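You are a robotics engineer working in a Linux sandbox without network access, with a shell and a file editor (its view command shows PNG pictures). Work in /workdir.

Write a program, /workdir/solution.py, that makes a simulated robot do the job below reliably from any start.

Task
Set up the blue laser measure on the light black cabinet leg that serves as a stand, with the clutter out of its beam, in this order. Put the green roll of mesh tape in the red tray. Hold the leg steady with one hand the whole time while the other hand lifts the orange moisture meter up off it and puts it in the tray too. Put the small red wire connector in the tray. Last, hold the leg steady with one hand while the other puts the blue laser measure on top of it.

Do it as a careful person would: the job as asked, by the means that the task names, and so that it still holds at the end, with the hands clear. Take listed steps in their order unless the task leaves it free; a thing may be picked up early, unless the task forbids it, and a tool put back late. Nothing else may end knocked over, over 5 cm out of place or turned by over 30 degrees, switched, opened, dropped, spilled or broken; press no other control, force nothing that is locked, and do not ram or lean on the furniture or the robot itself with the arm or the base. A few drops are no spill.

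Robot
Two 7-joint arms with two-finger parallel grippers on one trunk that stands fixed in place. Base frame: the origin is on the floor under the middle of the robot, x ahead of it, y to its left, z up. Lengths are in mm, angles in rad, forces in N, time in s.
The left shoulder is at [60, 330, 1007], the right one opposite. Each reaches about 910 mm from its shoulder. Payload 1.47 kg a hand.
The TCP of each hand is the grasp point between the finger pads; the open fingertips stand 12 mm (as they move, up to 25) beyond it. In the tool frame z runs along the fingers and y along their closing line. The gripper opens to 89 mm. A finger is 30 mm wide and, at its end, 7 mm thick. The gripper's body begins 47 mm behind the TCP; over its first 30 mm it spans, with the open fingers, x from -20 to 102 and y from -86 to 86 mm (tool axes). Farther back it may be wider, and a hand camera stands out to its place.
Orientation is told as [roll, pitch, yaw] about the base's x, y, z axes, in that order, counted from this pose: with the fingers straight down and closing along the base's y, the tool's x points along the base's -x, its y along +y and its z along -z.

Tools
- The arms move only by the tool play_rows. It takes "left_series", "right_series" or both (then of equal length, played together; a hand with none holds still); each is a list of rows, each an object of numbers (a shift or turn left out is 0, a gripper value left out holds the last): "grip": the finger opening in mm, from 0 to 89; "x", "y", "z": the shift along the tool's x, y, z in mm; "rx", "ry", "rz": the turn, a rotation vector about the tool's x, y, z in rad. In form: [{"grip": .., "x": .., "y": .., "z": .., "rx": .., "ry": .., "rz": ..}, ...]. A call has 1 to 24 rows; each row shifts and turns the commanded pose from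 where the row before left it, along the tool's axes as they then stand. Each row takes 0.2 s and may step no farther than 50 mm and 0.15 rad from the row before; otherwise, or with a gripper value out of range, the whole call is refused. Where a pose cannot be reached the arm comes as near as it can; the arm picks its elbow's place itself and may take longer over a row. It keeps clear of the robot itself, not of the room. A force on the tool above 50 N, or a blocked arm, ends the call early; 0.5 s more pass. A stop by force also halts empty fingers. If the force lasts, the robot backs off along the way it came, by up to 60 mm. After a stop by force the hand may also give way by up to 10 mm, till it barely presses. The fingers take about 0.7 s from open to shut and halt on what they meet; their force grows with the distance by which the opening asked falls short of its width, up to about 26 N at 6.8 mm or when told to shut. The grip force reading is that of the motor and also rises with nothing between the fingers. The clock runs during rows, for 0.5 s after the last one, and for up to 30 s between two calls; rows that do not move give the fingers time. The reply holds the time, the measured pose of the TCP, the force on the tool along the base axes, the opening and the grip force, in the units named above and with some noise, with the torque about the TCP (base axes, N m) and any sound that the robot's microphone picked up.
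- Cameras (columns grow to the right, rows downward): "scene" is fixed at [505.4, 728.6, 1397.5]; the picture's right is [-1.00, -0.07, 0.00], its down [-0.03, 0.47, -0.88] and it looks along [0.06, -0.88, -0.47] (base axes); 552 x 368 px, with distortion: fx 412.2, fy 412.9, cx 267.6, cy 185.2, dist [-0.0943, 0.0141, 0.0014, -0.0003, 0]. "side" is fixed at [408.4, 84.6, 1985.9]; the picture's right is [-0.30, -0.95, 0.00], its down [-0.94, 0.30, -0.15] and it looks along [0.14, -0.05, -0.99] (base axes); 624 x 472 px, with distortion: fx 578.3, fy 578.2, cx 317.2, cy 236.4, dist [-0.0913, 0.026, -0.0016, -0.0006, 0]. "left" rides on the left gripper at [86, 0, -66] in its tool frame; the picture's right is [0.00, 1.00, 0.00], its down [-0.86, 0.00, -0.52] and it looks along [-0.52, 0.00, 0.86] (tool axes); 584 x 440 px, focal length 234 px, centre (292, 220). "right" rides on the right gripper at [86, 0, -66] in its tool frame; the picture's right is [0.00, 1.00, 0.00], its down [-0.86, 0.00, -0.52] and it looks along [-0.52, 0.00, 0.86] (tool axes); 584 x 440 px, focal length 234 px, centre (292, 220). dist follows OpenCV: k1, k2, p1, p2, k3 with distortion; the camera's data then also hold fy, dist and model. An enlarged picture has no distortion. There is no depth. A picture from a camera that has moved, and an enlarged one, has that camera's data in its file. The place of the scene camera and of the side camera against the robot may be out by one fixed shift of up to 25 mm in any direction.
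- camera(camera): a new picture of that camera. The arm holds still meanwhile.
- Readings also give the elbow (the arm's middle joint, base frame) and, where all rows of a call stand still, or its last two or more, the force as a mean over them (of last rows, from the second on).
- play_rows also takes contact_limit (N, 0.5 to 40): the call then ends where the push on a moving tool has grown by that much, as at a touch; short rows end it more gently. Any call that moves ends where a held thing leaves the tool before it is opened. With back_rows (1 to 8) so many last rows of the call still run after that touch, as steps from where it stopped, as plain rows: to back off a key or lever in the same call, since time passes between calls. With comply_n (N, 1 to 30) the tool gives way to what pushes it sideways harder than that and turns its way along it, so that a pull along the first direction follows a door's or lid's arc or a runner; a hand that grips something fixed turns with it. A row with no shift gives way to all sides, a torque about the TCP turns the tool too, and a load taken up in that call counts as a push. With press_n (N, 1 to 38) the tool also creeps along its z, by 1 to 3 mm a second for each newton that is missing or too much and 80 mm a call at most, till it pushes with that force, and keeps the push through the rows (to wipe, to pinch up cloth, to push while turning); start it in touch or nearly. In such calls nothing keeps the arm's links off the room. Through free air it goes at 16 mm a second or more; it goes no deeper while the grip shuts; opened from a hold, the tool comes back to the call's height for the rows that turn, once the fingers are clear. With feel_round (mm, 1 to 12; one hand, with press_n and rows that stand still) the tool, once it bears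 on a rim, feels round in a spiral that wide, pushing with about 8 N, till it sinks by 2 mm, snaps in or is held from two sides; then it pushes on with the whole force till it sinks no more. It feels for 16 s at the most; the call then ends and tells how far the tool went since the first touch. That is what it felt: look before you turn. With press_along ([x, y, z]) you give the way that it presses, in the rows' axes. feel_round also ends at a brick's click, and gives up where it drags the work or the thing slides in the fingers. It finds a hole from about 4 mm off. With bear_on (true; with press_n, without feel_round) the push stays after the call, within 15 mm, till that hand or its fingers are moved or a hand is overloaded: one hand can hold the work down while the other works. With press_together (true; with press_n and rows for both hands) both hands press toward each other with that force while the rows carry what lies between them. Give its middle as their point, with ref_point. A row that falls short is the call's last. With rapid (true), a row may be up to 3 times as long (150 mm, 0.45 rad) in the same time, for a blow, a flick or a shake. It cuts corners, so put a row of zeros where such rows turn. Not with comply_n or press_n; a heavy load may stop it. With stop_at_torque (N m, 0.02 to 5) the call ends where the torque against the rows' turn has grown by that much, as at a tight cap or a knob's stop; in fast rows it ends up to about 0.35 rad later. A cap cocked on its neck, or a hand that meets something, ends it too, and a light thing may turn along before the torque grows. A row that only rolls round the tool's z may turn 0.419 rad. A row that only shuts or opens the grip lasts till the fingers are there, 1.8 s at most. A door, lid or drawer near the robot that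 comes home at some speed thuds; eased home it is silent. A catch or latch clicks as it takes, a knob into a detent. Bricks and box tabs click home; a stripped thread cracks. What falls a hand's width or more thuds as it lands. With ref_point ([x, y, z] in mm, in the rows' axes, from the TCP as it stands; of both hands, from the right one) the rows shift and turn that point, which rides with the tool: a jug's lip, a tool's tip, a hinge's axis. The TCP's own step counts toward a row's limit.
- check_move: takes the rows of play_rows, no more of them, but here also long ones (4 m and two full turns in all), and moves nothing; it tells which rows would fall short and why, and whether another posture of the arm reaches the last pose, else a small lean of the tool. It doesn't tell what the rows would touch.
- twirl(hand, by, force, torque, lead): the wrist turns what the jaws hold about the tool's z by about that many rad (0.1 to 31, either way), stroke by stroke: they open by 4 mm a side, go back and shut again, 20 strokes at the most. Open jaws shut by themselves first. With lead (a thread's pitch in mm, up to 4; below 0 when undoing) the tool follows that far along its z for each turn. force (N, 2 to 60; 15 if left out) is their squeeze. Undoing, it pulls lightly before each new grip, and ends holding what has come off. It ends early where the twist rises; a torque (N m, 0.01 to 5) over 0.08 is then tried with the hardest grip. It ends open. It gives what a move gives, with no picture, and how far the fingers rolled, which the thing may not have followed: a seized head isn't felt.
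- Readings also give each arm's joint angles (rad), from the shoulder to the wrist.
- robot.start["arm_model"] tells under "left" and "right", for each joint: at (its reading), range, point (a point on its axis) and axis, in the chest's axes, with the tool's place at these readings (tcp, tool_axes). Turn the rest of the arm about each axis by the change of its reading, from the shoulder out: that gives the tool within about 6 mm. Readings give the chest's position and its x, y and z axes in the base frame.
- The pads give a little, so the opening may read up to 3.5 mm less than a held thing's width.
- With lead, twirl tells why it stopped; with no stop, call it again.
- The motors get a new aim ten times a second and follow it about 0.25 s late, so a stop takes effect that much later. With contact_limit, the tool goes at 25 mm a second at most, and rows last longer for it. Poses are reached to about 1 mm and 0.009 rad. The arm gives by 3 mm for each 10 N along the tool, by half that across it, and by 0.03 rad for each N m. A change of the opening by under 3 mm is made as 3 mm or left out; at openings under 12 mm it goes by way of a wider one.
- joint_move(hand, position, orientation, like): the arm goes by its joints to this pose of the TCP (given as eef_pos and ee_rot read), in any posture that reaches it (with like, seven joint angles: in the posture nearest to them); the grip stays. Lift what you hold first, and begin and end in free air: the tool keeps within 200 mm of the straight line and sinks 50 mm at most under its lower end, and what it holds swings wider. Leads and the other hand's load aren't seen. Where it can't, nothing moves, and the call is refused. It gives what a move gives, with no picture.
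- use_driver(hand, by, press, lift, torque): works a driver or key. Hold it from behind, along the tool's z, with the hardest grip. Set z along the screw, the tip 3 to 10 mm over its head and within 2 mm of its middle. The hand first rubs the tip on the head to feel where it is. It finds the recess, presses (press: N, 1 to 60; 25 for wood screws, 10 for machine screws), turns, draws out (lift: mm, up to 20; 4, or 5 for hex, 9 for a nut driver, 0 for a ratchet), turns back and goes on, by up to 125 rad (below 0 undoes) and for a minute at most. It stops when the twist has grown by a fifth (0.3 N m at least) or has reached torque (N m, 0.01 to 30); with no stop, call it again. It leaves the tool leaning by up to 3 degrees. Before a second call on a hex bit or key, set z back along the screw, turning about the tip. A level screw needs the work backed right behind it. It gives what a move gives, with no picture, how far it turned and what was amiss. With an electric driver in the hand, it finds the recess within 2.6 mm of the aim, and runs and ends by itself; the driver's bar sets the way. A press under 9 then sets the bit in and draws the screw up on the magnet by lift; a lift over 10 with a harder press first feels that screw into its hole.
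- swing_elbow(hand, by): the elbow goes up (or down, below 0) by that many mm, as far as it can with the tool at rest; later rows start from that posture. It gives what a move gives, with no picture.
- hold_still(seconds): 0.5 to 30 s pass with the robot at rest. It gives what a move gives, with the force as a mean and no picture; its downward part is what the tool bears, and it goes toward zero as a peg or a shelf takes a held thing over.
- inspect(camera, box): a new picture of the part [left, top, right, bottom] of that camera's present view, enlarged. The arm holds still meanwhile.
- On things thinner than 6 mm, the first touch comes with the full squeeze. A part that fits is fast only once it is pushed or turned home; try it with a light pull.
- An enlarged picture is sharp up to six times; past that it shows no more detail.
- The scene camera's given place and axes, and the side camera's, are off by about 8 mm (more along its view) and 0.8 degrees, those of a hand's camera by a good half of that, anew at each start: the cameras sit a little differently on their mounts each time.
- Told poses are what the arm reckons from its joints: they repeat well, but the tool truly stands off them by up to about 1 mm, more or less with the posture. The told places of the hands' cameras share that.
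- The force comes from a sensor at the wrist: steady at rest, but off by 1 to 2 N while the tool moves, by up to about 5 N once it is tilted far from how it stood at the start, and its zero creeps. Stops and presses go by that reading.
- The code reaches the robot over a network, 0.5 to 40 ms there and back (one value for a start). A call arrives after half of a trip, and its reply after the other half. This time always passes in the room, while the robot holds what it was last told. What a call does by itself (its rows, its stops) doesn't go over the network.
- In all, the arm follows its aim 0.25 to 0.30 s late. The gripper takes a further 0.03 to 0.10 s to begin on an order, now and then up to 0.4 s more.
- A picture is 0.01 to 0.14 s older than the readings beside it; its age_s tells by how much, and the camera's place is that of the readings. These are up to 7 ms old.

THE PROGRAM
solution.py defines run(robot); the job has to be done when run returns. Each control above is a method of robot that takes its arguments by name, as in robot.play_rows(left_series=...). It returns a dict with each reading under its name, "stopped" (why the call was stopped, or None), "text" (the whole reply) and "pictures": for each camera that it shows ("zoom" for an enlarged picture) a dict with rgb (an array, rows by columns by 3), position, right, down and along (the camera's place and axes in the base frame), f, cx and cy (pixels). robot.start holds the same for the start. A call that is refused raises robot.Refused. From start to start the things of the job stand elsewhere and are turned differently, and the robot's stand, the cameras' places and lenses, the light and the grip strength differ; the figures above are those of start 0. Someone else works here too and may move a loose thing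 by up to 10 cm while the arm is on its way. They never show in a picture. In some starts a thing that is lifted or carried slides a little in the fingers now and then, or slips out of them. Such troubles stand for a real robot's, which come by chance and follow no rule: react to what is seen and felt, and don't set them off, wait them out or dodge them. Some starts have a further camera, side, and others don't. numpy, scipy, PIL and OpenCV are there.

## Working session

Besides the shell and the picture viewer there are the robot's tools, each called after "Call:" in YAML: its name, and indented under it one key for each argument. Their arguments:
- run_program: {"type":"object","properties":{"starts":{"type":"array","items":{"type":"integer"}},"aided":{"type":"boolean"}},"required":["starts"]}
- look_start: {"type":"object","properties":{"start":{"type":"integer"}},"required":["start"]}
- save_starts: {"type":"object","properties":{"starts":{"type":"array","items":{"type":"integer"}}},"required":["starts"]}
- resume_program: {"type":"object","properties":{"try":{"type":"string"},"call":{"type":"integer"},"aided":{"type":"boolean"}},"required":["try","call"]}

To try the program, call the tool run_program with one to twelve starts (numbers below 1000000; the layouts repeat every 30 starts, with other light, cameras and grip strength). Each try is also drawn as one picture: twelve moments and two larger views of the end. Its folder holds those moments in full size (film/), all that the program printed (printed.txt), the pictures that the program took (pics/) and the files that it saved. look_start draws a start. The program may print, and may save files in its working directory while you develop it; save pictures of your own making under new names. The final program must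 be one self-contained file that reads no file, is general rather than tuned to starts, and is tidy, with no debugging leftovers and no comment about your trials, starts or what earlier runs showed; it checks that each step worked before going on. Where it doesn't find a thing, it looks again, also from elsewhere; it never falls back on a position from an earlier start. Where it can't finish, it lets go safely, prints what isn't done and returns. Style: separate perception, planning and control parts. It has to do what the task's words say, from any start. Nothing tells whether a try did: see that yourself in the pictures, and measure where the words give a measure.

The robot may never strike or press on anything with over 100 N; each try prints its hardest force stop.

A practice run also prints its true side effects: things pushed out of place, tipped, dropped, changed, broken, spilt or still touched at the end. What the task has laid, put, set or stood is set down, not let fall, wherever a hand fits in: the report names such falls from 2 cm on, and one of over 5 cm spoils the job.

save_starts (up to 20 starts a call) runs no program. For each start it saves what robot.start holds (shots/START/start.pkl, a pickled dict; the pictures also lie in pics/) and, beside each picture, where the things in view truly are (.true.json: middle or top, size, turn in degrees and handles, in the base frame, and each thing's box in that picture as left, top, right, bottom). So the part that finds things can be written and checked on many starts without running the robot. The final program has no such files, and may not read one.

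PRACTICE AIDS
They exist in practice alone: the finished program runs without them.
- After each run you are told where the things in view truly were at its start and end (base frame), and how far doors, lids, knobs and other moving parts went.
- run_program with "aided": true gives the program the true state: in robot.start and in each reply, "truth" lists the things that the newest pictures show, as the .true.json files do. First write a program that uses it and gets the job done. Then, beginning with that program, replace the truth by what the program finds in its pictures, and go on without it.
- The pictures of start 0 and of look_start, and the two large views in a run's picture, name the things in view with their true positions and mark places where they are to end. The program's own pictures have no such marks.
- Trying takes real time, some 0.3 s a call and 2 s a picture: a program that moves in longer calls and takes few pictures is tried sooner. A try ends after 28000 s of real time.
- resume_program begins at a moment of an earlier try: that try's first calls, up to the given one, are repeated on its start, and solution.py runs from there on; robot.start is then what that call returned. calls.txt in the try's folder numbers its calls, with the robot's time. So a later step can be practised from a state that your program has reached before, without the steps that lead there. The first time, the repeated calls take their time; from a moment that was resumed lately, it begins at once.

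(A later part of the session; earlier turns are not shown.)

View /tmp/v.png

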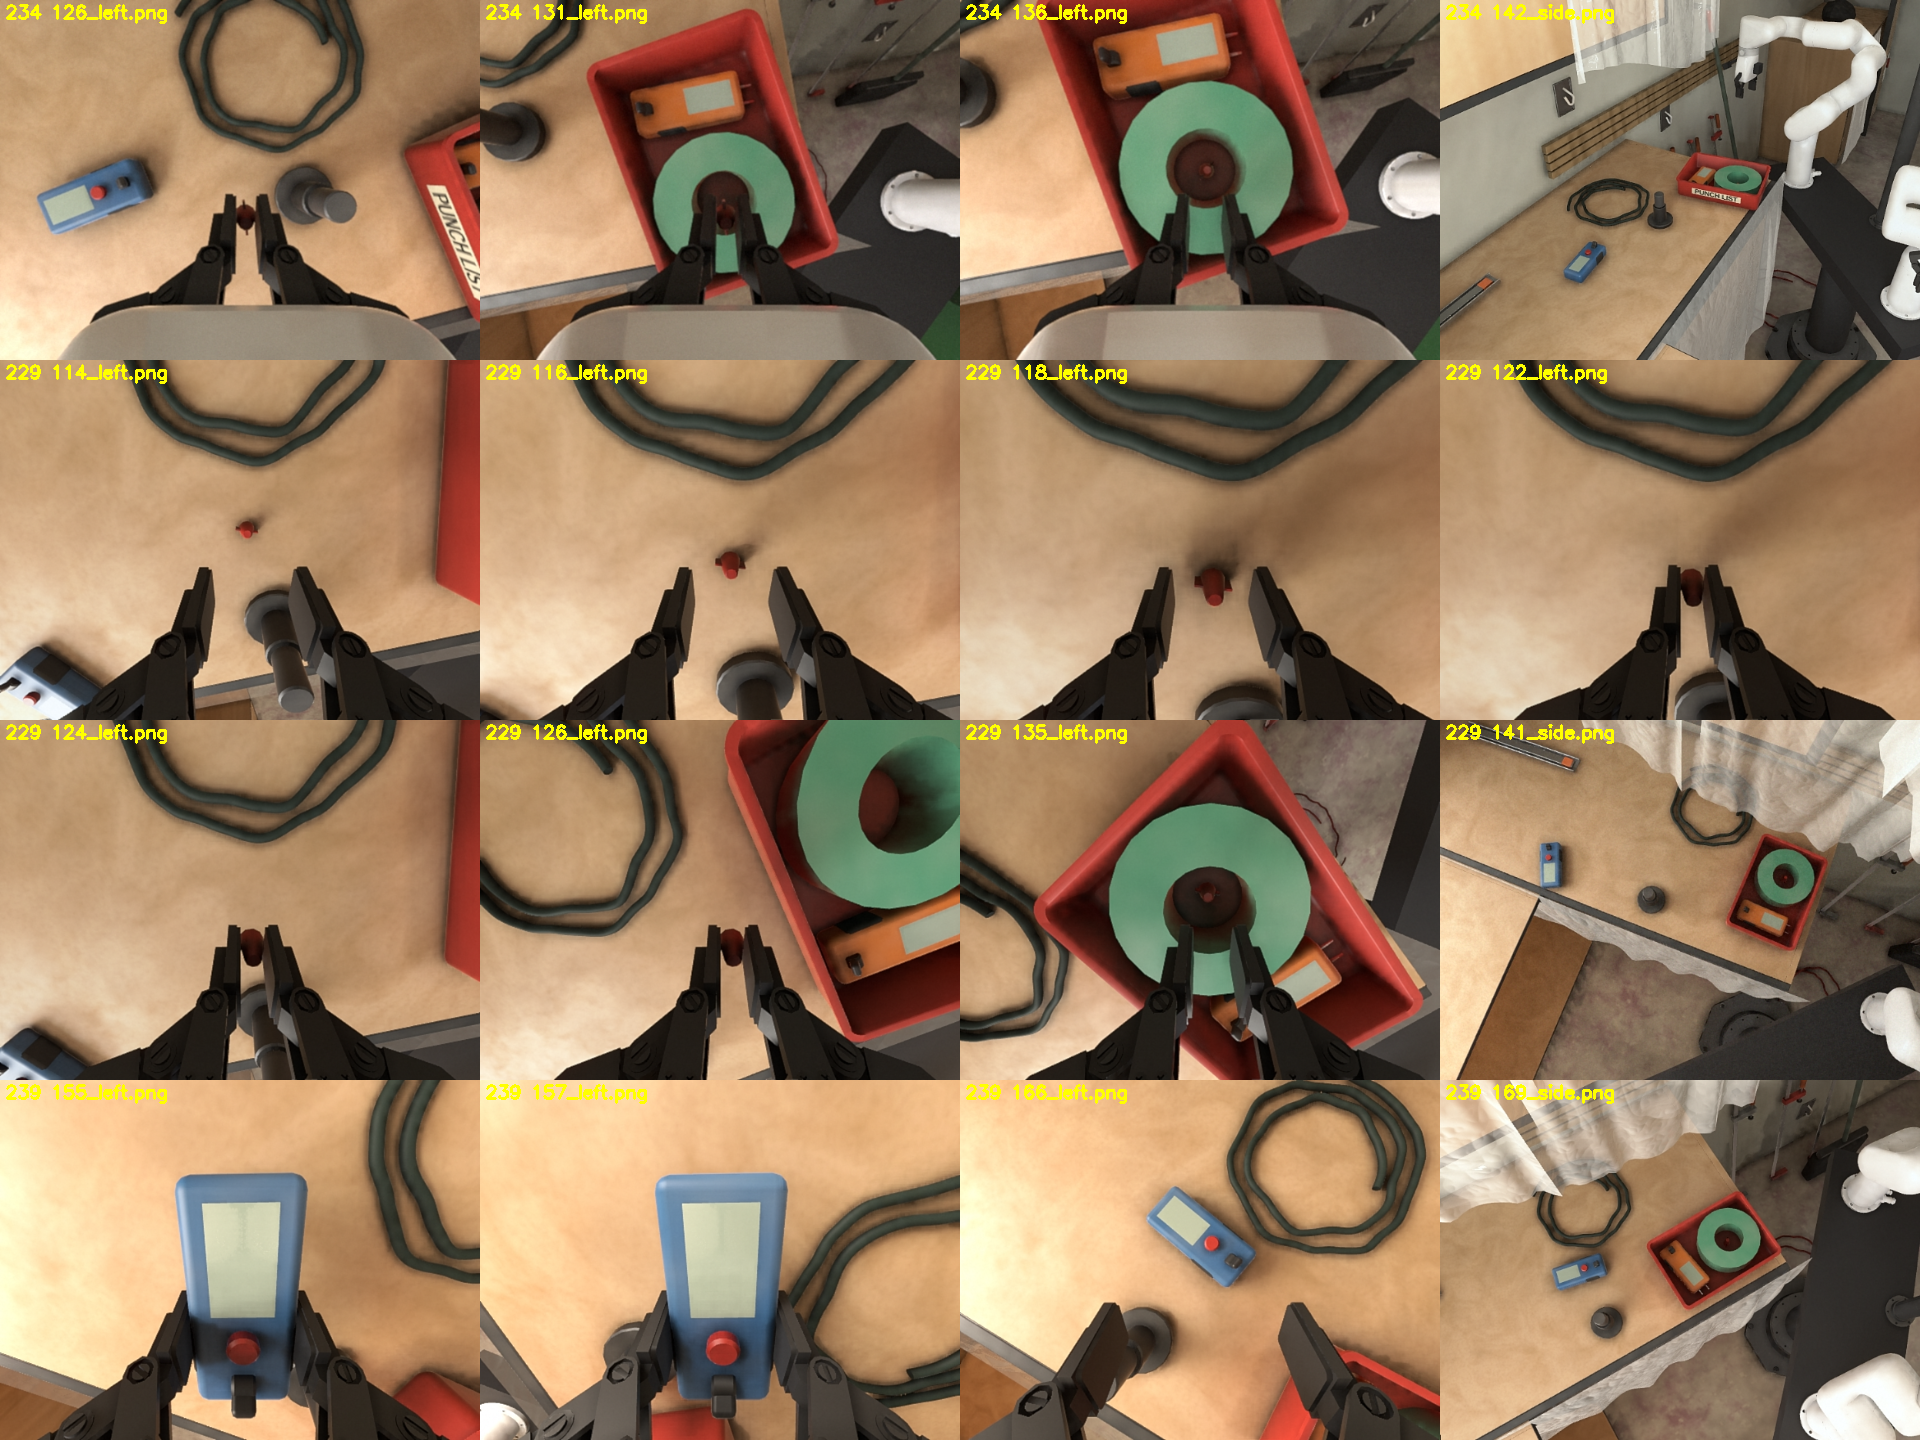

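Call:
run_program:
  starts: [242,243,244,245,246,247,248,249,250,251,252,253]

```text
start 242: the program ran to its end; ended at 305 s after 161 calls; force stops 0; side effects: none; picture: runs/051_start242/film.png
truly, at the start (base frame, mm): mesh tape middle [659.0, -287.0, 915.0], turned 67.0 degrees; punch list tray top [450.0, -97.0, 894.0], turned -45.0 degrees; cabinet leg middle [627.0, 80.0, 940.0], turned -135.0 degrees; moisture meter middle [622.0, 75.0, 1004.0], turned -135.0 degrees; wire connector middle [713.0, 37.0, 903.0], turned -157.0 degrees; laser measure middle [695.0, 231.0, 905.0], turned -87.0 degrees; punch list tray middle [450.0, -97.0, 920.0], turned -45.0 degrees; moisture meter power switch middle [663.0, 116.0, 1025.0], turned to -0.0 degrees (shut 0.0, open 50.0)
truly, at the end (base frame, mm): mesh tape middle [420.0, -60.0, 919.0], turned 74.0 degrees; cabinet leg middle [627.0, 80.0, 940.0], turned -136.0 degrees; moisture meter middle [499.0, -156.0, 908.0], turned -143.0 degrees; wire connector middle [421.0, -61.0, 907.0], turned 178.0 degrees; laser measure middle [628.0, 81.0, 1005.0], turned 50.0 degrees
truly, parts that move: moisture meter power switch turns from 0 (shut) to 50 (open) degrees: -0 at the start, -0 to -0 on the way, -0 at the end; laser measure measure key slides from 0 (shut) to 4 (open) mm: -0 at the start, -0 to -0 on the way, -0 at the end; laser measure power switch turns from 0 (shut) to 50 (open) degrees: 0 at the start, 0 to 0 on the way, -0 at the end
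All four steps are done.

start 243: the program ran to its end; ended at 353 s after 187 calls; force stops 0; side effects: none; picture: runs/051_start243/film.png
truly, at the start (base frame, mm): mesh tape middle [682.0, -296.0, 915.0], turned 103.0 degrees; punch list tray top [446.0, -44.0, 894.0], turned 147.0 degrees; cabinet leg middle [622.0, 156.0, 940.0], turned -135.0 degrees; moisture meter middle [616.0, 151.0, 1004.0], turned -135.0 degrees; wire connector middle [542.0, 91.0, 903.0], turned 169.0 degrees; laser measure middle [836.0, 328.0, 905.0], turned -74.0 degrees; moisture meter power switch middle [657.0, 192.0, 1025.0], turned to -0.0 degrees (shut 0.0, open 50.0); punch list tray middle [446.0, -44.0, 920.0], turned 147.0 degrees
truly, at the end (base frame, mm): mesh tape middle [413.0, -15.0, 919.0], turned -162.0 degrees; punch list tray top [446.0, -44.0, 894.0], turned 147.0 degrees; cabinet leg middle [622.0, 156.0, 940.0], turned -135.0 degrees; moisture meter middle [510.0, -87.0, 908.0], turned -132.0 degrees; wire connector middle [411.0, -15.0, 907.0], turned 156.0 degrees; laser measure middle [624.0, 153.0, 1005.0], turned -110.0 degrees
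truly, parts that move: moisture meter power switch turns from 0 (shut) to 50 (open) degrees: -0 at the start, -0 to -0 on the way, -0 at the end; laser measure measure key slides from 0 (shut) to 4 (open) mm: -0 at the start, -0 to -0 on the way, -0 at the end; laser measure power switch turns from 0 (shut) to 50 (open) degrees: 0 at the start, 0 to 0 on the way, -0 at the end
Trying again to put the laser measure on the cabinet leg: the laser measure is not where it was
All four steps are done.

start 244: the program ran to its end; ended at 339 s after 179 calls; force stops 0; side effects: none; picture: runs/051_start244/film.png
truly, at the start (base frame, mm): mesh tape middle [636.0, -307.0, 915.0], turned 47.0 degrees; punch list tray top [420.0, -202.0, 894.0], turned -40.0 degrees; cabinet leg middle [668.0, -32.0, 940.0], turned -135.0 degrees; moisture meter middle [663.0, -37.0, 1004.0], turned -135.0 degrees; wire connector middle [782.0, 4.0, 903.0], turned -91.0 degrees; laser measure middle [931.0, 97.0, 905.0], turned -131.0 degrees; moisture meter power switch middle [704.0, 4.0, 1025.0], turned to -0.0 degrees (shut 0.0, open 50.0)
truly, at the end (base frame, mm): mesh tape middle [383.0, -177.0, 919.0], turned -27.0 degrees; cabinet leg middle [668.0, -32.0, 940.0], turned -136.0 degrees; moisture meter middle [481.0, -255.0, 908.0], turned -138.0 degrees; wire connector middle [390.0, -180.0, 907.0], turned -84.0 degrees; laser measure middle [668.0, -33.0, 1005.0], turned -170.0 degrees; punch list tray middle [420.0, -202.0, 920.0], turned -40.0 degrees
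truly, parts that move: moisture meter power switch turns from 0 (shut) to 50 (open) degrees: -0 at the start, -0 to -0 on the way, -0 at the end; laser measure measure key slides from 0 (shut) to 4 (open) mm: -0 at the start, -0 to -0 on the way, -0 at the end; laser measure power switch turns from 0 (shut) to 50 (open) degrees: 0 at the start, 0 to 0 on the way, -0 at the end
All four steps are done.

start 245: the program ran to its end; ended at 299 s after 175 calls; force stops 0; side effects: none; picture: runs/051_start245/film.png
truly, at the start (base frame, mm): mesh tape middle [750.0, -293.0, 915.0], turned 40.0 degrees; punch list tray top [454.0, -75.0, 894.0], turned -43.0 degrees; cabinet leg middle [699.0, 79.0, 940.0], turned -135.0 degrees; moisture meter middle [694.0, 73.0, 1004.0], turned -135.0 degrees; wire connector middle [637.0, -145.0, 903.0], turned 50.0 degrees; laser measure middle [723.0, 218.0, 905.0], turned -3.0 degrees; punch list tray middle [454.0, -75.0, 920.0], turned -43.0 degrees; moisture meter power switch middle [735.0, 114.0, 1025.0], turned to -0.0 degrees (shut 0.0, open 50.0); laser measure power switch middle [674.0, 220.0, 927.0], turned to 0.0 degrees (shut 0.0, open 50.0)
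truly, at the end (base frame, mm): mesh tape middle [424.0, -40.0, 919.0], turned 36.0 degrees; cabinet leg middle [699.0, 81.0, 940.0], turned -143.0 degrees; moisture meter middle [508.0, -127.0, 908.0], turned -141.0 degrees; wire connector middle [426.0, -40.0, 907.0], turned 63.0 degrees; laser measure middle [700.0, 78.0, 1005.0], turned 10.0 degrees
truly, parts that move: moisture meter power switch turns from 0 (shut) to 50 (open) degrees: -0 at the start, -0 to -0 on the way, -0 at the end; laser measure power switch turns from 0 (shut) to 50 (open) degrees: 0 at the start, 0 to 0 on the way, -0 at the end; laser measure measure key slides from 0 (shut) to 4 (open) mm: -0 at the start, -0 to -0 on the way, -0 at the end
Trying again to put the mesh tape in the red tray: the mesh tape is not where it was
All four steps are done.

start 246: the program ran to its end; ended at 308 s after 172 calls; force stops 0; side effects: none; picture: runs/051_start246/film.png
truly, at the start (base frame, mm): mesh tape middle [639.0, -326.0, 915.0], turned -60.0 degrees; punch list tray top [441.0, -88.0, 894.0], turned -45.0 degrees; cabinet leg middle [618.0, 89.0, 940.0], turned -135.0 degrees; moisture meter middle [613.0, 84.0, 1004.0], turned -135.0 degrees; wire connector middle [651.0, -54.0, 903.0], turned 46.0 degrees; laser measure middle [783.0, 281.0, 905.0], turned -2.0 degrees; punch list tray middle [441.0, -88.0, 920.0], turned -45.0 degrees; moisture meter power switch middle [654.0, 125.0, 1025.0], turned to -0.0 degrees (shut 0.0, open 50.0)
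truly, at the end (base frame, mm): mesh tape middle [403.0, -58.0, 919.0], turned 27.0 degrees; cabinet leg middle [620.0, 89.0, 940.0], turned -135.0 degrees; moisture meter middle [493.0, -143.0, 908.0], turned -143.0 degrees; wire connector middle [406.0, -64.0, 907.0], turned 20.0 degrees; laser measure middle [620.0, 88.0, 1005.0], turned 60.0 degrees; laser measure measure key middle [612.0, 74.0, 1024.0], slid to -0.0 (shut 0.0, open 4.0); laser measure power switch middle [596.0, 46.0, 1027.0], turned to -0.0 degrees (shut 0.0, open 50.0); moisture meter power switch middle [539.0, -108.0, 929.0], turned to -0.0 degrees (shut 0.0, open 50.0); punch list tray middle [441.0, -88.0, 920.0], turned -45.0 degrees; green cord middle [811.0, -112.0, 894.0]
truly, parts that move: moisture meter power switch turns from 0 (shut) to 50 (open) degrees: -0 at the start, -0 to -0 on the way, -0 at the end; laser measure power switch turns from 0 (shut) to 50 (open) degrees: 0 at the start, 0 to 0 on the way, -0 at the end; laser measure measure key slides from 0 (shut) to 4 (open) mm: -0 at the start, -0 to -0 on the way, -0 at the end
Trying again to put the laser measure on the cabinet leg: the laser measure is not where it was
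All four steps are done.

start 247: the program ran to its end; ended at 423 s after 232 calls; force stops 0; side effects: none; picture: runs/051_start247/film.png
truly, at the start (base frame, mm): mesh tape middle [700.0, -366.0, 915.0], turned 177.0 degrees; punch list tray top [487.0, -134.0, 894.0], turned -45.0 degrees; cabinet leg middle [664.0, 43.0, 940.0], turned -135.0 degrees; moisture meter middle [659.0, 38.0, 1004.0], turned -135.0 degrees; wire connector middle [550.0, 6.0, 903.0], turned -112.0 degrees; laser measure middle [926.0, 299.0, 905.0], turned -76.0 degrees; moisture meter power switch middle [699.0, 79.0, 1025.0], turned to -0.0 degrees (shut 0.0, open 50.0); punch list tray middle [487.0, -134.0, 920.0], turned -45.0 degrees
truly, at the end (base frame, mm): mesh tape middle [459.0, -99.0, 919.0], turned -129.0 degrees; punch list tray top [487.0, -134.0, 894.0], turned -45.0 degrees; cabinet leg middle [664.0, 43.0, 940.0], turned -135.0 degrees; moisture meter middle [542.0, -192.0, 908.0], turned -143.0 degrees; wire connector middle [463.0, -98.0, 907.0], turned -137.0 degrees; laser measure middle [665.0, 43.0, 1005.0], turned -100.0 degrees
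truly, parts that move: moisture meter power switch turns from 0 (shut) to 50 (open) degrees: -0 at the start, -0 to -0 on the way, -0 at the end; laser measure measure key slides from 0 (shut) to 4 (open) mm: -0 at the start, -0 to -0 on the way, -0 at the end; laser measure power switch turns from 0 (shut) to 50 (open) degrees: 0 at the start, 0 to 0 on the way, -0 at the end
Trying again to put the laser measure on the cabinet leg: the laser measure is not where it was
All four steps are done.

start 248: the program ran to its end; ended at 332 s after 179 calls; force stops 0; side effects: none; picture: runs/051_start248/film.png
truly, at the start (base frame, mm): mesh tape middle [670.0, -272.0, 915.0], turned -14.0 degrees; punch list tray top [499.0, -38.0, 894.0], turned -141.0 degrees; cabinet leg middle [648.0, 130.0, 940.0], turned -135.0 degrees; moisture meter middle [643.0, 124.0, 1004.0], turned -135.0 degrees; wire connector middle [732.0, 53.0, 903.0], turned 23.0 degrees; laser measure middle [894.0, 198.0, 905.0], turned -156.0 degrees; moisture meter power switch middle [684.0, 165.0, 1025.0], turned to -0.0 degrees (shut 0.0, open 50.0); punch list tray middle [499.0, -38.0, 920.0], turned -141.0 degrees
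truly, at the end (base frame, mm): mesh tape middle [469.0, -71.0, 919.0], turned -42.0 degrees; punch list tray top [499.0, -38.0, 894.0], turned -141.0 degrees; cabinet leg middle [649.0, 129.0, 940.0], turned -135.0 degrees; moisture meter middle [553.0, 8.0, 908.0], turned 130.0 degrees; wire connector middle [467.0, -68.0, 907.0], turned 19.0 degrees; laser measure middle [650.0, 129.0, 1005.0], turned -140.0 degrees
truly, parts that move: moisture meter power switch turns from 0 (shut) to 50 (open) degrees: -0 at the start, -0 to -0 on the way, -0 at the end; laser measure measure key slides from 0 (shut) to 4 (open) mm: -0 at the start, -0 to -0 on the way, -0 at the end; laser measure power switch turns from 0 (shut) to 50 (open) degrees: 0 at the start, 0 to 0 on the way, -0 at the end
All four steps are done.

start 249: the program ran to its end; ended at 272 s after 161 calls; force stops 0; side effects: none; picture: runs/051_start249/film.png
truly, at the start (base frame, mm): mesh tape middle [666.0, -288.0, 915.0], turned -48.0 degrees; punch list tray top [443.0, -89.0, 894.0], turned -45.0 degrees; cabinet leg middle [619.0, 88.0, 940.0], turned -135.0 degrees; moisture meter middle [614.0, 83.0, 1004.0], turned -135.0 degrees; wire connector middle [571.0, -49.0, 903.0], turned -135.0 degrees; laser measure middle [875.0, 270.0, 905.0], turned -159.0 degrees; punch list tray middle [443.0, -89.0, 920.0], turned -45.0 degrees; moisture meter power switch middle [655.0, 123.0, 1025.0], turned to -0.0 degrees (shut 0.0, open 50.0)
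truly, at the end (base frame, mm): mesh tape middle [414.0, -54.0, 919.0], turned -40.0 degrees; cabinet leg middle [619.0, 87.0, 940.0], turned -130.0 degrees; moisture meter middle [488.0, -147.0, 908.0], turned -135.0 degrees; wire connector middle [413.0, -51.0, 907.0], turned -86.0 degrees; laser measure middle [618.0, 90.0, 1005.0], turned -159.0 degrees
truly, parts that move: moisture meter power switch turns from 0 (shut) to 50 (open) degrees: -0 at the start, -0 to -0 on the way, -0 at the end; laser measure measure key slides from 0 (shut) to 4 (open) mm: -0 at the start, -0 to -0 on the way, -0 at the end; laser measure power switch turns from 0 (shut) to 50 (open) degrees: 0 at the start, 0 to 0 on the way, -0 at the end
All four steps are done.

start 250: the program ran to its end; ended at 328 s after 180 calls; force stops 0; side effects: none; picture: runs/051_start250/film.png
truly, at the start (base frame, mm): mesh tape middle [677.0, -316.0, 915.0], turned -106.0 degrees; punch list tray top [513.0, -88.0, 894.0], turned -45.0 degrees; cabinet leg middle [689.0, 88.0, 940.0], turned -135.0 degrees; moisture meter middle [684.0, 83.0, 1004.0], turned -135.0 degrees; wire connector middle [670.0, -40.0, 903.0], turned 175.0 degrees; laser measure middle [899.0, 226.0, 905.0], turned -124.0 degrees; punch list tray middle [513.0, -88.0, 920.0], turned -45.0 degrees; moisture meter power switch middle [725.0, 124.0, 1025.0], turned to -0.0 degrees (shut 0.0, open 50.0)
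truly, at the end (base frame, mm): mesh tape middle [483.0, -52.0, 919.0], turned -97.0 degrees; cabinet leg middle [690.0, 87.0, 940.0], turned -135.0 degrees; moisture meter middle [561.0, -148.0, 908.0], turned -144.0 degrees; wire connector middle [489.0, -55.0, 907.0], turned -147.0 degrees; laser measure middle [688.0, 87.0, 1005.0], turned -130.0 degrees
truly, parts that move: moisture meter power switch turns from 0 (shut) to 50 (open) degrees: -0 at the start, -0 to -0 on the way, -0 at the end; laser measure measure key slides from 0 (shut) to 4 (open) mm: -0 at the start, -0 to -0 on the way, -0 at the end; laser measure power switch turns from 0 (shut) to 50 (open) degrees: 0 at the start, 0 to 0 on the way, -0 at the end
All four steps are done.

start 251: the program ran to its end; ended at 281 s after 174 calls; force stops 0; side effects: none; picture: runs/051_start251/film.png
truly, at the start (base frame, mm): mesh tape middle [626.0, -228.0, 915.0], turned -28.0 degrees; punch list tray top [401.0, -83.0, 894.0], turned -135.0 degrees; cabinet leg middle [670.0, 37.0, 940.0], turned -135.0 degrees; moisture meter middle [665.0, 32.0, 1004.0], turned -135.0 degrees; wire connector middle [613.0, 141.0, 903.0], turned 160.0 degrees; laser measure middle [832.0, 236.0, 905.0], turned -143.0 degrees; punch list tray middle [401.0, -83.0, 920.0], turned -135.0 degrees
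truly, at the end (base frame, mm): mesh tape middle [365.0, -110.0, 919.0], turned 7.0 degrees; cabinet leg middle [670.0, 37.0, 940.0], turned -135.0 degrees; moisture meter middle [457.0, -24.0, 908.0], turned 142.0 degrees; wire connector middle [365.0, -110.0, 907.0], turned 165.0 degrees; laser measure middle [671.0, 38.0, 1005.0], turned 170.0 degrees
truly, parts that move: moisture meter power switch turns from 0 (shut) to 50 (open) degrees: -0 at the start, -0 to -0 on the way, -0 at the end; laser measure measure key slides from 0 (shut) to 4 (open) mm: -0 at the start, -0 to -0 on the way, -0 at the end; laser measure power switch turns from 0 (shut) to 50 (open) degrees: 0 at the start, 0 to 0 on the way, -0 at the end
Trying again to put the laser measure on the cabinet leg: the laser measure is not where it was
All four steps are done.

start 252: the program ran to its end; ended at 265 s after 154 calls; force stops 0; side effects: none; picture: runs/051_start252/film.png
truly, at the start (base frame, mm): mesh tape middle [663.0, -235.0, 915.0], turned 117.0 degrees; punch list tray top [424.0, -52.0, 894.0], turned -48.0 degrees; cabinet leg middle [659.0, 119.0, 940.0], turned -135.0 degrees; moisture meter middle [654.0, 114.0, 1004.0], turned -135.0 degrees; wire connector middle [635.0, 204.0, 903.0], turned 111.0 degrees; laser measure middle [738.0, 236.0, 905.0], turned 173.0 degrees; moisture meter power switch middle [694.0, 154.0, 1025.0], turned to -0.0 degrees (shut 0.0, open 50.0); punch list tray middle [424.0, -52.0, 920.0], turned -48.0 degrees
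truly, at the end (base frame, mm): mesh tape middle [397.0, -14.0, 919.0], turned 154.0 degrees; cabinet leg middle [659.0, 119.0, 940.0], turned -137.0 degrees; moisture meter middle [468.0, -112.0, 908.0], turned -146.0 degrees; wire connector middle [397.0, -13.0, 907.0], turned 91.0 degrees; laser measure middle [660.0, 119.0, 1005.0], turned -170.0 degrees
truly, parts that move: moisture meter power switch turns from 0 (shut) to 50 (open) degrees: -0 at the start, -0 to -0 on the way, -0 at the end; laser measure measure key slides from 0 (shut) to 4 (open) mm: -0 at the start, -0 to -0 on the way, -0 at the end; laser measure power switch turns from 0 (shut) to 50 (open) degrees: 0 at the start, 0 to 0 on the way, -0 at the end
All four steps are done.

start 253: the program ran to its end; ended at 287 s after 180 calls; force stops 0; side effects: none; picture: runs/051_start253/film.png
truly, at the start (base frame, mm): mesh tape middle [643.0, -305.0, 915.0], turned -38.0 degrees; punch list tray top [425.0, -166.0, 894.0], turned -43.0 degrees; cabinet leg middle [619.0, 17.0, 940.0], turned -135.0 degrees; moisture meter middle [614.0, 12.0, 1004.0], turned -135.0 degrees; wire connector middle [508.0, 38.0, 903.0], turned 146.0 degrees; laser measure middle [746.0, 122.0, 905.0], turned 123.0 degrees; punch list tray middle [425.0, -166.0, 920.0], turned -43.0 degrees; moisture meter power switch middle [655.0, 53.0, 1025.0], turned to -0.0 degrees (shut 0.0, open 50.0)
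truly, at the end (base frame, mm): mesh tape middle [395.0, -131.0, 919.0], turned -26.0 degrees; cabinet leg middle [615.0, -39.0, 940.0], turned -135.0 degrees; moisture meter middle [474.0, -224.0, 908.0], turned -142.0 degrees; wire connector middle [397.0, -132.0, 907.0], turned 116.0 degrees; laser measure middle [616.0, -40.0, 1005.0], turned -170.0 degrees; punch list tray middle [425.0, -166.0, 920.0], turned -43.0 degrees
truly, parts that move: moisture meter power switch turns from 0 (shut) to 50 (open) degrees: -0 at the start, -0 to -0 on the way, -0 at the end; laser measure measure key slides from 0 (shut) to 4 (open) mm: -0 at the start, -0 to -0 on the way, -0 at the end; laser measure power switch turns from 0 (shut) to 50 (open) degrees: 0 at the start, 0 to 0 on the way, -0 at the end
Trying again to put the laser measure on the cabinet leg: the cabinet leg is not where it was
All four steps are done.
```

Call:
run_program:
  starts: [254,255,256,257,258,267,259,260,265,268,274,286]

```text
start 254: the program ran to its end; ended at 287 s after 176 calls; force stops 0; side effects: none; picture: runs/052_start254/film.png
truly, at the start (base frame, mm): mesh tape middle [724.0, -411.0, 916.0], turned 48.0 degrees; punch list tray top [489.0, -160.0, 894.0], turned 45.0 degrees; cabinet leg middle [663.0, 45.0, 940.0], turned -135.0 degrees; moisture meter middle [657.0, 39.0, 1004.0], turned -135.0 degrees; wire connector middle [623.0, -57.0, 903.0], turned 176.0 degrees; laser measure middle [692.0, 204.0, 905.0], turned -48.0 degrees; punch list tray middle [489.0, -160.0, 920.0], turned 45.0 degrees
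truly, at the end (base frame, mm): mesh tape middle [460.0, -196.0, 919.0], turned 52.0 degrees; punch list tray top [489.0, -160.0, 894.0], turned 45.0 degrees; cabinet leg middle [662.0, 44.0, 940.0], turned -133.0 degrees; moisture meter middle [544.0, -105.0, 908.0], turned 142.0 degrees; wire connector middle [462.0, -195.0, 907.0], turned -175.0 degrees; laser measure middle [662.0, 45.0, 1005.0], turned -100.0 degrees
truly, parts that move: moisture meter power switch turns from 0 (shut) to 50 (open) degrees: -0 at the start, -0 to -0 on the way, -0 at the end; laser measure power switch turns from 0 (shut) to 50 (open) degrees: 0 at the start, 0 to 0 on the way, -0 at the end; laser measure measure key slides from 0 (shut) to 4 (open) mm: -0 at the start, -0 to -0 on the way, -0 at the end
All four steps are done.

start 255: the program ran to its end; ended at 272 s after 167 calls; force stops 0; side effects: none; picture: runs/052_start255/film.png
truly, at the start (base frame, mm): mesh tape middle [695.0, -315.0, 915.0], turned 177.0 degrees; punch list tray top [502.0, -107.0, 894.0], turned -42.0 degrees; cabinet leg middle [657.0, 50.0, 940.0], turned -135.0 degrees; moisture meter middle [652.0, 45.0, 1004.0], turned -135.0 degrees; wire connector middle [753.0, 91.0, 903.0], turned -141.0 degrees; laser measure middle [821.0, 217.0, 905.0], turned 128.0 degrees; punch list tray middle [502.0, -107.0, 920.0], turned -42.0 degrees; moisture meter power switch middle [692.0, 86.0, 1025.0], turned to -0.0 degrees (shut 0.0, open 50.0)
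truly, at the end (base frame, mm): mesh tape middle [538.0, -134.0, 919.0], turned 174.0 degrees; cabinet leg middle [658.0, 50.0, 940.0], turned -135.0 degrees; moisture meter middle [444.0, -57.0, 908.0], turned -124.0 degrees; wire connector middle [540.0, -140.0, 907.0], turned 178.0 degrees; laser measure middle [657.0, 50.0, 1005.0], turned 80.0 degrees
truly, parts that move: moisture meter power switch turns from 0 (shut) to 50 (open) degrees: -0 at the start, -0 to -0 on the way, -0 at the end; laser measure measure key slides from 0 (shut) to 4 (open) mm: -0 at the start, -0 to -0 on the way, -0 at the end; laser measure power switch turns from 0 (shut) to 50 (open) degrees: 0 at the start, 0 to 0 on the way, -0 at the end
All four steps are done.

start 256: the program ran to its end; ended at 390 s after 218 calls; force stops 0; side effects: none; picture: runs/052_start256/film.png
truly, at the start (base frame, mm): mesh tape middle [600.0, -148.0, 915.0], turned 141.0 degrees; punch list tray top [427.0, -21.0, 894.0], turned -129.0 degrees; cabinet leg middle [657.0, 121.0, 940.0], turned -135.0 degrees; moisture meter middle [652.0, 116.0, 1004.0], turned -135.0 degrees; wire connector middle [579.0, 209.0, 903.0], turned 96.0 degrees; laser measure middle [933.0, 140.0, 905.0], turned 54.0 degrees; punch list tray middle [427.0, -21.0, 920.0], turned -129.0 degrees; moisture meter power switch middle [692.0, 157.0, 1025.0], turned to -0.0 degrees (shut 0.0, open 50.0)
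truly, at the end (base frame, mm): mesh tape middle [395.0, -52.0, 919.0], turned 155.0 degrees; punch list tray top [427.0, -21.0, 894.0], turned -129.0 degrees; cabinet leg middle [656.0, 121.0, 940.0], turned -135.0 degrees; moisture meter middle [474.0, 42.0, 908.0], turned 150.0 degrees; wire connector middle [395.0, -53.0, 907.0], turned 91.0 degrees; laser measure middle [658.0, 121.0, 1005.0], turned -180.0 degrees
truly, parts that move: moisture meter power switch turns from 0 (shut) to 50 (open) degrees: -0 at the start, -0 to -0 on the way, -0 at the end; laser measure power switch turns from 0 (shut) to 50 (open) degrees: 0 at the start, 0 to 0 on the way, -0 at the end; laser measure measure key slides from 0 (shut) to 4 (open) mm: -0 at the start, -0 to -0 on the way, -0 at the end; bar clamp screw handle turns from 0 (shut) to 2160 (open) degrees: 0 at the start, 0 to 0 on the way, 0 at the end
All four steps are done.

start 257: the program ran to its end; ended at 295 s after 178 calls; force stops 0; side effects: none; picture: runs/052_start257/film.png
truly, at the start (base frame, mm): mesh tape middle [727.0, -397.0, 915.0], turned 115.0 degrees; punch list tray top [432.0, -149.0, 894.0], turned -45.0 degrees; cabinet leg middle [609.0, 28.0, 940.0], turned -135.0 degrees; moisture meter middle [604.0, 22.0, 1004.0], turned -135.0 degrees; wire connector middle [491.0, -18.0, 903.0], turned 118.0 degrees; laser measure middle [803.0, 89.0, 905.0], turned 157.0 degrees; moisture meter power switch middle [644.0, 63.0, 1025.0], turned to -0.0 degrees (shut 0.0, open 50.0); punch list tray middle [432.0, -149.0, 920.0], turned -45.0 degrees
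truly, at the end (base frame, mm): mesh tape middle [403.0, -113.0, 919.0], turned -161.0 degrees; punch list tray top [432.0, -149.0, 894.0], turned -45.0 degrees; cabinet leg middle [607.0, 26.0, 940.0], turned -133.0 degrees; moisture meter middle [486.0, -205.0, 908.0], turned -143.0 degrees; wire connector middle [404.0, -113.0, 907.0], turned 93.0 degrees; laser measure middle [607.0, 26.0, 1005.0], turned -160.0 degrees
truly, parts that move: moisture meter power switch turns from 0 (shut) to 50 (open) degrees: -0 at the start, -0 to -0 on the way, -0 at the end; laser measure measure key slides from 0 (shut) to 4 (open) mm: -0 at the start, -0 to -0 on the way, -0 at the end; laser measure power switch turns from 0 (shut) to 50 (open) degrees: 0 at the start, 0 to 0.1 on the way, 0 at the end
Trying again to put the laser measure on the cabinet leg: the laser measure slipped out of the fingers
All four steps are done.

start 258: the program ran to its end; ended at 404 s after 210 calls; force stops 0; side effects: none; picture: runs/052_start258/film.png
truly, at the start (base frame, mm): mesh tape middle [720.0, 255.0, 915.0], turned 60.0 degrees; punch list tray top [421.0, 251.0, 894.0], turned 0.0 degrees; cabinet leg middle [424.0, 500.0, 940.0], turned -90.0 degrees; moisture meter middle [424.0, 493.0, 1004.0], turned -90.0 degrees; wire connector middle [444.0, 369.0, 903.0], turned 165.0 degrees; laser measure middle [582.0, 699.0, 905.0], turned 65.0 degrees; moisture meter power switch middle [424.0, 550.0, 1025.0], turned to -0.0 degrees (shut 0.0, open 50.0); punch list tray middle [421.0, 251.0, 920.0], turned 0.0 degrees
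truly, at the end (base frame, mm): mesh tape middle [466.0, 251.0, 919.0], turned 59.0 degrees; punch list tray top [421.0, 251.0, 894.0], turned 0.0 degrees; cabinet leg middle [422.0, 500.0, 940.0], turned -91.0 degrees; moisture meter middle [339.0, 253.0, 908.0], turned -82.0 degrees; wire connector middle [466.0, 250.0, 907.0], turned 160.0 degrees; laser measure middle [423.0, 500.0, 1005.0], turned 70.0 degrees; laser measure power switch middle [407.0, 454.0, 1027.0], turned to -0.0 degrees (shut 0.0, open 50.0); laser measure measure key middle [417.0, 484.0, 1024.0], slid to -0.0 (shut 0.0, open 4.0); moisture meter power switch middle [331.0, 311.0, 929.0], turned to -0.0 degrees (shut 0.0, open 50.0); punch list tray middle [421.0, 251.0, 920.0], turned 0.0 degrees
truly, parts that move: moisture meter power switch turns from 0 (shut) to 50 (open) degrees: -0 at the start, -0 to -0 on the way, -0 at the end; laser measure power switch turns from 0 (shut) to 50 (open) degrees: 0 at the start, 0 to 0 on the way, -0 at the end; laser measure measure key slides from 0 (shut) to 4 (open) mm: -0 at the start, -0 to -0 on the way, -0 at the end
All four steps are done.

start 267: the program ran to its end; ended at 312 s after 181 calls; force stops 0; side effects: none; picture: runs/052_start267/film.png
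truly, at the start (base frame, mm): mesh tape middle [704.0, -370.0, 915.0], turned -160.0 degrees; punch list tray top [458.0, -130.0, 894.0], turned 50.0 degrees; cabinet leg middle [677.0, 30.0, 940.0], turned -135.0 degrees; moisture meter middle [672.0, 25.0, 1004.0], turned -135.0 degrees; wire connector middle [636.0, 127.0, 903.0], turned -155.0 degrees; laser measure middle [817.0, 375.0, 905.0], turned -115.0 degrees; moisture meter power switch middle [713.0, 65.0, 1025.0], turned to -0.0 degrees (shut 0.0, open 50.0); punch list tray middle [458.0, -130.0, 920.0], turned 50.0 degrees
truly, at the end (base frame, mm): mesh tape middle [433.0, -168.0, 919.0], turned 167.0 degrees; punch list tray top [458.0, -130.0, 894.0], turned 50.0 degrees; cabinet leg middle [678.0, 30.0, 940.0], turned -136.0 degrees; moisture meter middle [508.0, -68.0, 908.0], turned 149.0 degrees; wire connector middle [432.0, -170.0, 907.0], turned 179.0 degrees; laser measure middle [678.0, 30.0, 1005.0], turned 180.0 degrees
truly, parts that move: moisture meter power switch turns from 0 (shut) to 50 (open) degrees: -0 at the start, -0 to -0 on the way, -0 at the end; laser measure measure key slides from 0 (shut) to 4 (open) mm: -0 at the start, -0 to -0 on the way, -0 at the end; laser measure power switch turns from 0 (shut) to 50 (open) degrees: 0 at the start, 0 to 0 on the way, -0 at the end
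Trying again to put the laser measure on the cabinet leg: the laser measure slipped out of the fingers
All four steps are done.

start 259: the program ran to its end; ended at 364 s after 215 calls; force stops 0; side effects: none; picture: runs/052_start259/film.png
truly, at the start (base frame, mm): mesh tape middle [648.0, -368.0, 915.0], turned 110.0 degrees; punch list tray top [506.0, -146.0, 894.0], turned -47.0 degrees; cabinet leg middle [621.0, 86.0, 940.0], turned -135.0 degrees; moisture meter middle [616.0, 81.0, 1004.0], turned -135.0 degrees; wire connector middle [711.0, 60.0, 903.0], turned -158.0 degrees; laser measure middle [820.0, 376.0, 905.0], turned 161.0 degrees; punch list tray middle [506.0, -146.0, 920.0], turned -47.0 degrees; moisture meter power switch middle [656.0, 122.0, 1025.0], turned to -0.0 degrees (shut 0.0, open 50.0)
truly, at the end (base frame, mm): mesh tape middle [532.0, -183.0, 919.0], turned 106.0 degrees; cabinet leg middle [601.0, 168.0, 940.0], turned -134.0 degrees; moisture meter middle [451.0, -89.0, 908.0], turned -130.0 degrees; wire connector middle [537.0, -187.0, 907.0], turned -126.0 degrees; laser measure middle [600.0, 168.0, 1005.0], turned 90.0 degrees
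truly, parts that move: moisture meter power switch turns from 0 (shut) to 50 (open) degrees: -0 at the start, -0 to -0 on the way, -0 at the end; laser measure measure key slides from 0 (shut) to 4 (open) mm: -0 at the start, -0 to -0 on the way, -0 at the end; laser measure power switch turns from 0 (shut) to 50 (open) degrees: 0 at the start, 0 to 0 on the way, -0 at the end
Trying again to put the laser measure on the cabinet leg: the cabinet leg is not where it was
Trying again to put the laser measure on the cabinet leg: the right hand was stopped: stopped in row 6 (right hand): the force on the tool changed by as much as was asked; the commanded pose now lies on the row's line, as far along as the tool got
Trying again to put the laser measure on the cabinet leg: the right hand was stopped: stopped in row 6 (right hand): the force on the tool changed by as much as was asked; the commanded pose now lies on the row's line, as far along as the tool got
All four steps are done.

start 260: the program ran to its end; ended at 419 s after 218 calls; force stops 0; side effects: none; picture: runs/052_start260/film.png
truly, at the start (base frame, mm): mesh tape middle [666.0, -484.0, 915.0], turned -179.0 degrees; punch list tray top [461.0, -236.0, 894.0], turned 124.0 degrees; cabinet leg middle [613.0, -47.0, 940.0], turned -135.0 degrees; moisture meter middle [608.0, -53.0, 1004.0], turned -135.0 degrees; wire connector middle [656.0, -167.0, 903.0], turned -37.0 degrees; laser measure middle [924.0, 193.0, 905.0], turned 77.0 degrees; moisture meter power switch middle [649.0, -12.0, 1025.0], turned to -0.0 degrees (shut 0.0, open 50.0); punch list tray middle [461.0, -236.0, 920.0], turned 124.0 degrees
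truly, at the end (base frame, mm): mesh tape middle [491.0, -271.0, 919.0], turned 166.0 degrees; punch list tray top [461.0, -236.0, 894.0], turned 124.0 degrees; cabinet leg middle [615.0, -47.0, 940.0], turned -135.0 degrees; moisture meter middle [418.0, -172.0, 908.0], turned -138.0 degrees; wire connector middle [486.0, -272.0, 907.0], turned -36.0 degrees; laser measure middle [616.0, -48.0, 1005.0], turned 50.0 degrees; punch list tray middle [461.0, -236.0, 920.0], turned 124.0 degrees
truly, parts that move: moisture meter power switch turns from 0 (shut) to 50 (open) degrees: -0 at the start, -0 to -0 on the way, -0 at the end; laser measure power switch turns from 0 (shut) to 50 (open) degrees: 0 at the start, 0 to 0 on the way, -0 at the end; laser measure measure key slides from 0 (shut) to 4 (open) mm: -0 at the start, -0 to -0 on the way, -0 at the end
Trying again to put the laser measure on the cabinet leg: the laser measure is not where it was
Trying again to put the laser measure on the cabinet leg: the laser measure slipped out of the fingers
All four steps are done.

start 265: the program ran to its end; ended at 410 s after 228 calls; force stops 0; side effects: none; picture: runs/052_start265/film.png
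truly, at the start (base frame, mm): mesh tape middle [952.0, -179.0, 915.0], turned 104.0 degrees; punch list tray top [703.0, -160.0, 894.0], turned 167.0 degrees; cabinet leg middle [756.0, 100.0, 940.0], turned -90.0 degrees; moisture meter middle [756.0, 92.0, 1004.0], turned -90.0 degrees; wire connector middle [624.0, 205.0, 903.0], turned 45.0 degrees; laser measure middle [888.0, 290.0, 905.0], turned -101.0 degrees; moisture meter power switch middle [756.0, 150.0, 1025.0], turned to -0.0 degrees (shut 0.0, open 50.0)
truly, at the end (base frame, mm): mesh tape middle [659.0, -151.0, 919.0], turned -142.0 degrees; cabinet leg middle [757.0, 100.0, 940.0], turned -88.0 degrees; moisture meter middle [782.0, -176.0, 908.0], turned -111.0 degrees; wire connector middle [665.0, -156.0, 907.0], turned 68.0 degrees; laser measure middle [758.0, 97.0, 1005.0], turned -170.0 degrees
truly, parts that move: moisture meter power switch turns from 0 (shut) to 50 (open) degrees: -0 at the start, -0 to -0 on the way, -0 at the end; laser measure measure key slides from 0 (shut) to 4 (open) mm: -0 at the start, -0 to -0 on the way, -0 at the end; laser measure power switch turns from 0 (shut) to 50 (open) degrees: 0 at the start, 0 to 0 on the way, -0 at the end
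All four steps are done.

start 268: the program ran to its end; ended at 447 s after 220 calls; force stops 0; side effects: none; picture: runs/052_start268/film.png
truly, at the start (base frame, mm): mesh tape middle [597.0, 155.0, 915.0], turned 177.0 degrees; punch list tray top [372.0, 200.0, 894.0], turned 0.0 degrees; cabinet leg middle [372.0, 450.0, 940.0], turned -90.0 degrees; moisture meter middle [372.0, 442.0, 1004.0], turned -90.0 degrees; wire connector middle [415.0, 328.0, 903.0], turned -48.0 degrees; laser measure middle [501.0, 691.0, 905.0], turned 163.0 degrees; moisture meter power switch middle [372.0, 500.0, 1025.0], turned to -0.0 degrees (shut 0.0, open 50.0); punch list tray middle [372.0, 200.0, 920.0], turned 0.0 degrees
truly, at the end (base frame, mm): mesh tape middle [418.0, 205.0, 919.0], turned 165.0 degrees; punch list tray top [372.0, 200.0, 894.0], turned 0.0 degrees; cabinet leg middle [373.0, 449.0, 940.0], turned -90.0 degrees; moisture meter middle [295.0, 200.0, 908.0], turned -82.0 degrees; wire connector middle [417.0, 203.0, 907.0], turned -68.0 degrees; laser measure middle [374.0, 448.0, 1005.0], turned -100.0 degrees; laser measure power switch middle [382.0, 496.0, 1027.0], turned to -0.0 degrees (shut 0.0, open 50.0); laser measure measure key middle [376.0, 464.0, 1024.0], slid to -0.0 (shut 0.0, open 4.0); moisture meter power switch middle [287.0, 257.0, 929.0], turned to -0.0 degrees (shut 0.0, open 50.0); punch list tray middle [372.0, 200.0, 920.0], turned 0.0 degrees
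truly, parts that move: moisture meter power switch turns from 0 (shut) to 50 (open) degrees: -0 at the start, -0 to -0 on the way, -0 at the end; laser measure measure key slides from 0 (shut) to 4 (open) mm: -0 at the start, -0 to -0 on the way, -0 at the end; laser measure power switch turns from 0 (shut) to 50 (open) degrees: 0 at the start, 0 to 0 on the way, -0 at the end
All four steps are done.

start 274: the program ran to its end; ended at 343 s after 184 calls; force stops 0; side effects: none; picture: runs/052_start274/film.png
truly, at the start (base frame, mm): mesh tape middle [636.0, -308.0, 915.0], turned 47.0 degrees; punch list tray top [420.0, -202.0, 894.0], turned -40.0 degrees; cabinet leg middle [668.0, -32.0, 940.0], turned -135.0 degrees; moisture meter middle [663.0, -37.0, 1004.0], turned -135.0 degrees; wire connector middle [782.0, 4.0, 903.0], turned -91.0 degrees; laser measure middle [931.0, 97.0, 905.0], turned -131.0 degrees; punch list tray middle [420.0, -202.0, 920.0], turned -40.0 degrees
truly, at the end (base frame, mm): mesh tape middle [384.0, -178.0, 919.0], turned -20.0 degrees; cabinet leg middle [669.0, -30.0, 940.0], turned -143.0 degrees; moisture meter middle [482.0, -254.0, 908.0], turned -138.0 degrees; wire connector middle [386.0, -175.0, 907.0], turned -47.0 degrees; laser measure middle [669.0, -31.0, 1005.0], turned -170.0 degrees; punch list tray middle [420.0, -202.0, 920.0], turned -40.0 degrees
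truly, parts that move: moisture meter power switch turns from 0 (shut) to 50 (open) degrees: -0 at the start, -0 to -0 on the way, -0 at the end; laser measure measure key slides from 0 (shut) to 4 (open) mm: -0 at the start, -0 to -0 on the way, -0 at the end; laser measure power switch turns from 0 (shut) to 50 (open) degrees: 0 at the start, 0 to 0 on the way, -0 at the end
All four steps are done.

start 286: the program ran to its end; ended at 335 s after 183 calls; force stops 0; side effects: none; picture: runs/052_start286/film.png
truly, at the start (base frame, mm): mesh tape middle [600.0, -148.0, 915.0], turned 141.0 degrees; punch list tray top [427.0, -21.0, 894.0], turned -129.0 degrees; cabinet leg middle [657.0, 121.0, 940.0], turned -135.0 degrees; moisture meter middle [652.0, 116.0, 1004.0], turned -135.0 degrees; wire connector middle [579.0, 209.0, 903.0], turned 96.0 degrees; laser measure middle [933.0, 140.0, 905.0], turned 54.0 degrees; punch list tray middle [427.0, -21.0, 920.0], turned -129.0 degrees; moisture meter power switch middle [692.0, 157.0, 1025.0], turned to -0.0 degrees (shut 0.0, open 50.0)
truly, at the end (base frame, mm): mesh tape middle [394.0, -53.0, 919.0], turned 134.0 degrees; cabinet leg middle [656.0, 121.0, 940.0], turned -136.0 degrees; moisture meter middle [480.0, 32.0, 908.0], turned -47.0 degrees; wire connector middle [393.0, -54.0, 907.0], turned 91.0 degrees; laser measure middle [658.0, 121.0, 1005.0], turned 0.0 degrees
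truly, parts that move: moisture meter power switch turns from 0 (shut) to 50 (open) degrees: -0 at the start, -0 to -0 on the way, -0 at the end; laser measure power switch turns from 0 (shut) to 50 (open) degrees: 0 at the start, 0 to 0 on the way, -0 at the end; laser measure measure key slides from 0 (shut) to 4 (open) mm: -0 at the start, -0 to -0 on the way, -0 at the end; bar clamp screw handle turns from 0 (shut) to 2160 (open) degrees: 0 at the start, 0 to 0 on the way, 0 at the end
All four steps are done.
```

```bash
cd /workdir && ls runs/052_start259/pics | grep png | tail -42 | tr '\n' ' '; echo; tail -92 runs/052_start259/calls.txt | tr '\n' ';'; echo; for s in 257 267 260; do ls runs/052_start$s/pics | grep png | tail -32 | tr '\n' ' '; echo; done
```

```text
109_scene.png 110_side.png 114_left.png 116_left.png 118_left.png 122_left.png 124_left.png 126_left.png 128_left.png 134_left.png 138_left.png 140_scene.png 141_side.png 145_right.png 148_right.png 150_right.png 160_left.png 162_scene.png 163_side.png 167_right.png 169_right.png 172_right.png 178_scene.png 179_side.png 184_right.png 187_right.png 189_right.png 197_scene.png 198_side.png 204_right.png 207_right.png 209_right.png 211_right.png 215_left.png 217_left.png 220_left.png 223_left.png 225_left.png 227_left.png 229_left.png 236_left.png 241_right.png 
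124 213.6 s camera;125 214.9 s hold_still;126 214.9 s camera;127 216.2 s hold_still;128 218.0 s play_rows;129 220.2 s play_rows;130 222.3 s joint_move;131 225.4 s joint_move;132 227.1 s joint_move;133 228.1 s play_rows;134 231.2 s joint_move;135 231.2 s camera;136 234.5 s joint_move;137 234.6 s camera;138 234.6 s camera;139 237.8 s play_rows;140 240.2 s joint_move;141 242.4 s joint_move;142 242.4 s camera;143 246.1 s play_rows;144 246.1 s camera;145 248.5 s play_rows;146 248.6 s camera;147 251.1 s play_rows;148 253.7 s play_rows;149 256.7 s joint_move;150 259.3 s joint_move;151 261.1 s play_rows;152 261.1 s camera;153 261.2 s camera;154 266.1 s play_rows;155 269.5 s joint_move;156 271.2 s joint_move;157 272.4 s joint_move;158 272.4 s camera;159 276.0 s play_rows;160 276.0 s camera;161 278.5 s play_rows;162 278.5 s camera;163 281.0 s play_rows;164 283.6 s play_rows;165 285.7 s joint_move;166 288.2 s joint_move;167 291.3 s joint_move;168 292.3 s play_rows;169 292.3 s camera;170 292.3 s camera;171 297.0 s play_rows;172 299.4 s joint_move;173 302.4 s joint_move;174 304.1 s joint_move;175 305.5 s joint_move;176 305.6 s camera;177 309.2 s play_rows;178 309.3 s camera;179 311.7 s play_rows;180 311.7 s camera;181 314.1 s play_rows;182 314.1 s camera;183 316.9 s play_rows;184 317.9 s play_rows;185 320.8 s joint_move;186 320.8 s camera;187 324.0 s play_rows;188 324.0 s camera;189 326.4 s play_rows;190 326.4 s camera;191 329.4 s play_rows;192 330.6 s play_rows;193 330.6 s camera;194 332.7 s play_rows;195 332.7 s camera;196 334.9 s play_rows;197 334.9 s camera;198 337.2 s play_rows;199 337.2 s camera;200 338.0 s play_rows;201 339.0 s play_rows;202 340.9 s play_rows;203 343.5 s play_rows;204 345.9 s play_rows;205 345.9 s camera;206 348.6 s joint_move;207 349.6 s play_rows;208 352.2 s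 play_rows;209 354.8 s play_rows;210 354.8 s camera;211 356.2 s joint_move;212 357.9 s joint_move;213 361.1 s joint_move;214 362.6 s joint_move;215 363.6 s play_rows;
111_side.png 115_right.png 118_right.png 120_right.png 124_right.png 126_right.png 128_right.png 130_right.png 137_right.png 141_scene.png 142_side.png 145_right.png 147_right.png 150_right.png 152_right.png 156_left.png 158_left.png 161_left.png 164_left.png 166_left.png 170_left.png 172_scene.png 173_side.png 176_left.png 178_left.png 180_left.png 184_left.png 186_left.png 188_left.png 190_left.png 197_left.png 202_right.png 
113_side.png 116_left.png 119_left.png 121_left.png 124_left.png 126_left.png 129_left.png 131_left.png 138_left.png 143_scene.png 144_side.png 148_right.png 150_right.png 153_right.png 155_right.png 160_left.png 163_left.png 165_left.png 168_left.png 170_left.png 173_left.png 176_scene.png 177_side.png 180_left.png 182_left.png 184_left.png 188_left.png 190_left.png 192_left.png 194_left.png 200_left.png 205_right.png 
148_left.png 150_left.png 156_scene.png 157_side.png 162_left.png 164_left.png 166_left.png 168_left.png 177_left.png 179_scene.png 180_side.png 184_left.png 186_left.png 189_left.png 191_left.png 196_right.png 198_right.png 200_right.png 204_right.png 206_right.png 209_right.png 212_scene.png 213_side.png 217_right.png 219_right.png 221_right.png 224_right.png 227_right.png 229_right.png 231_right.png 237_right.png 244_left.png 
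```

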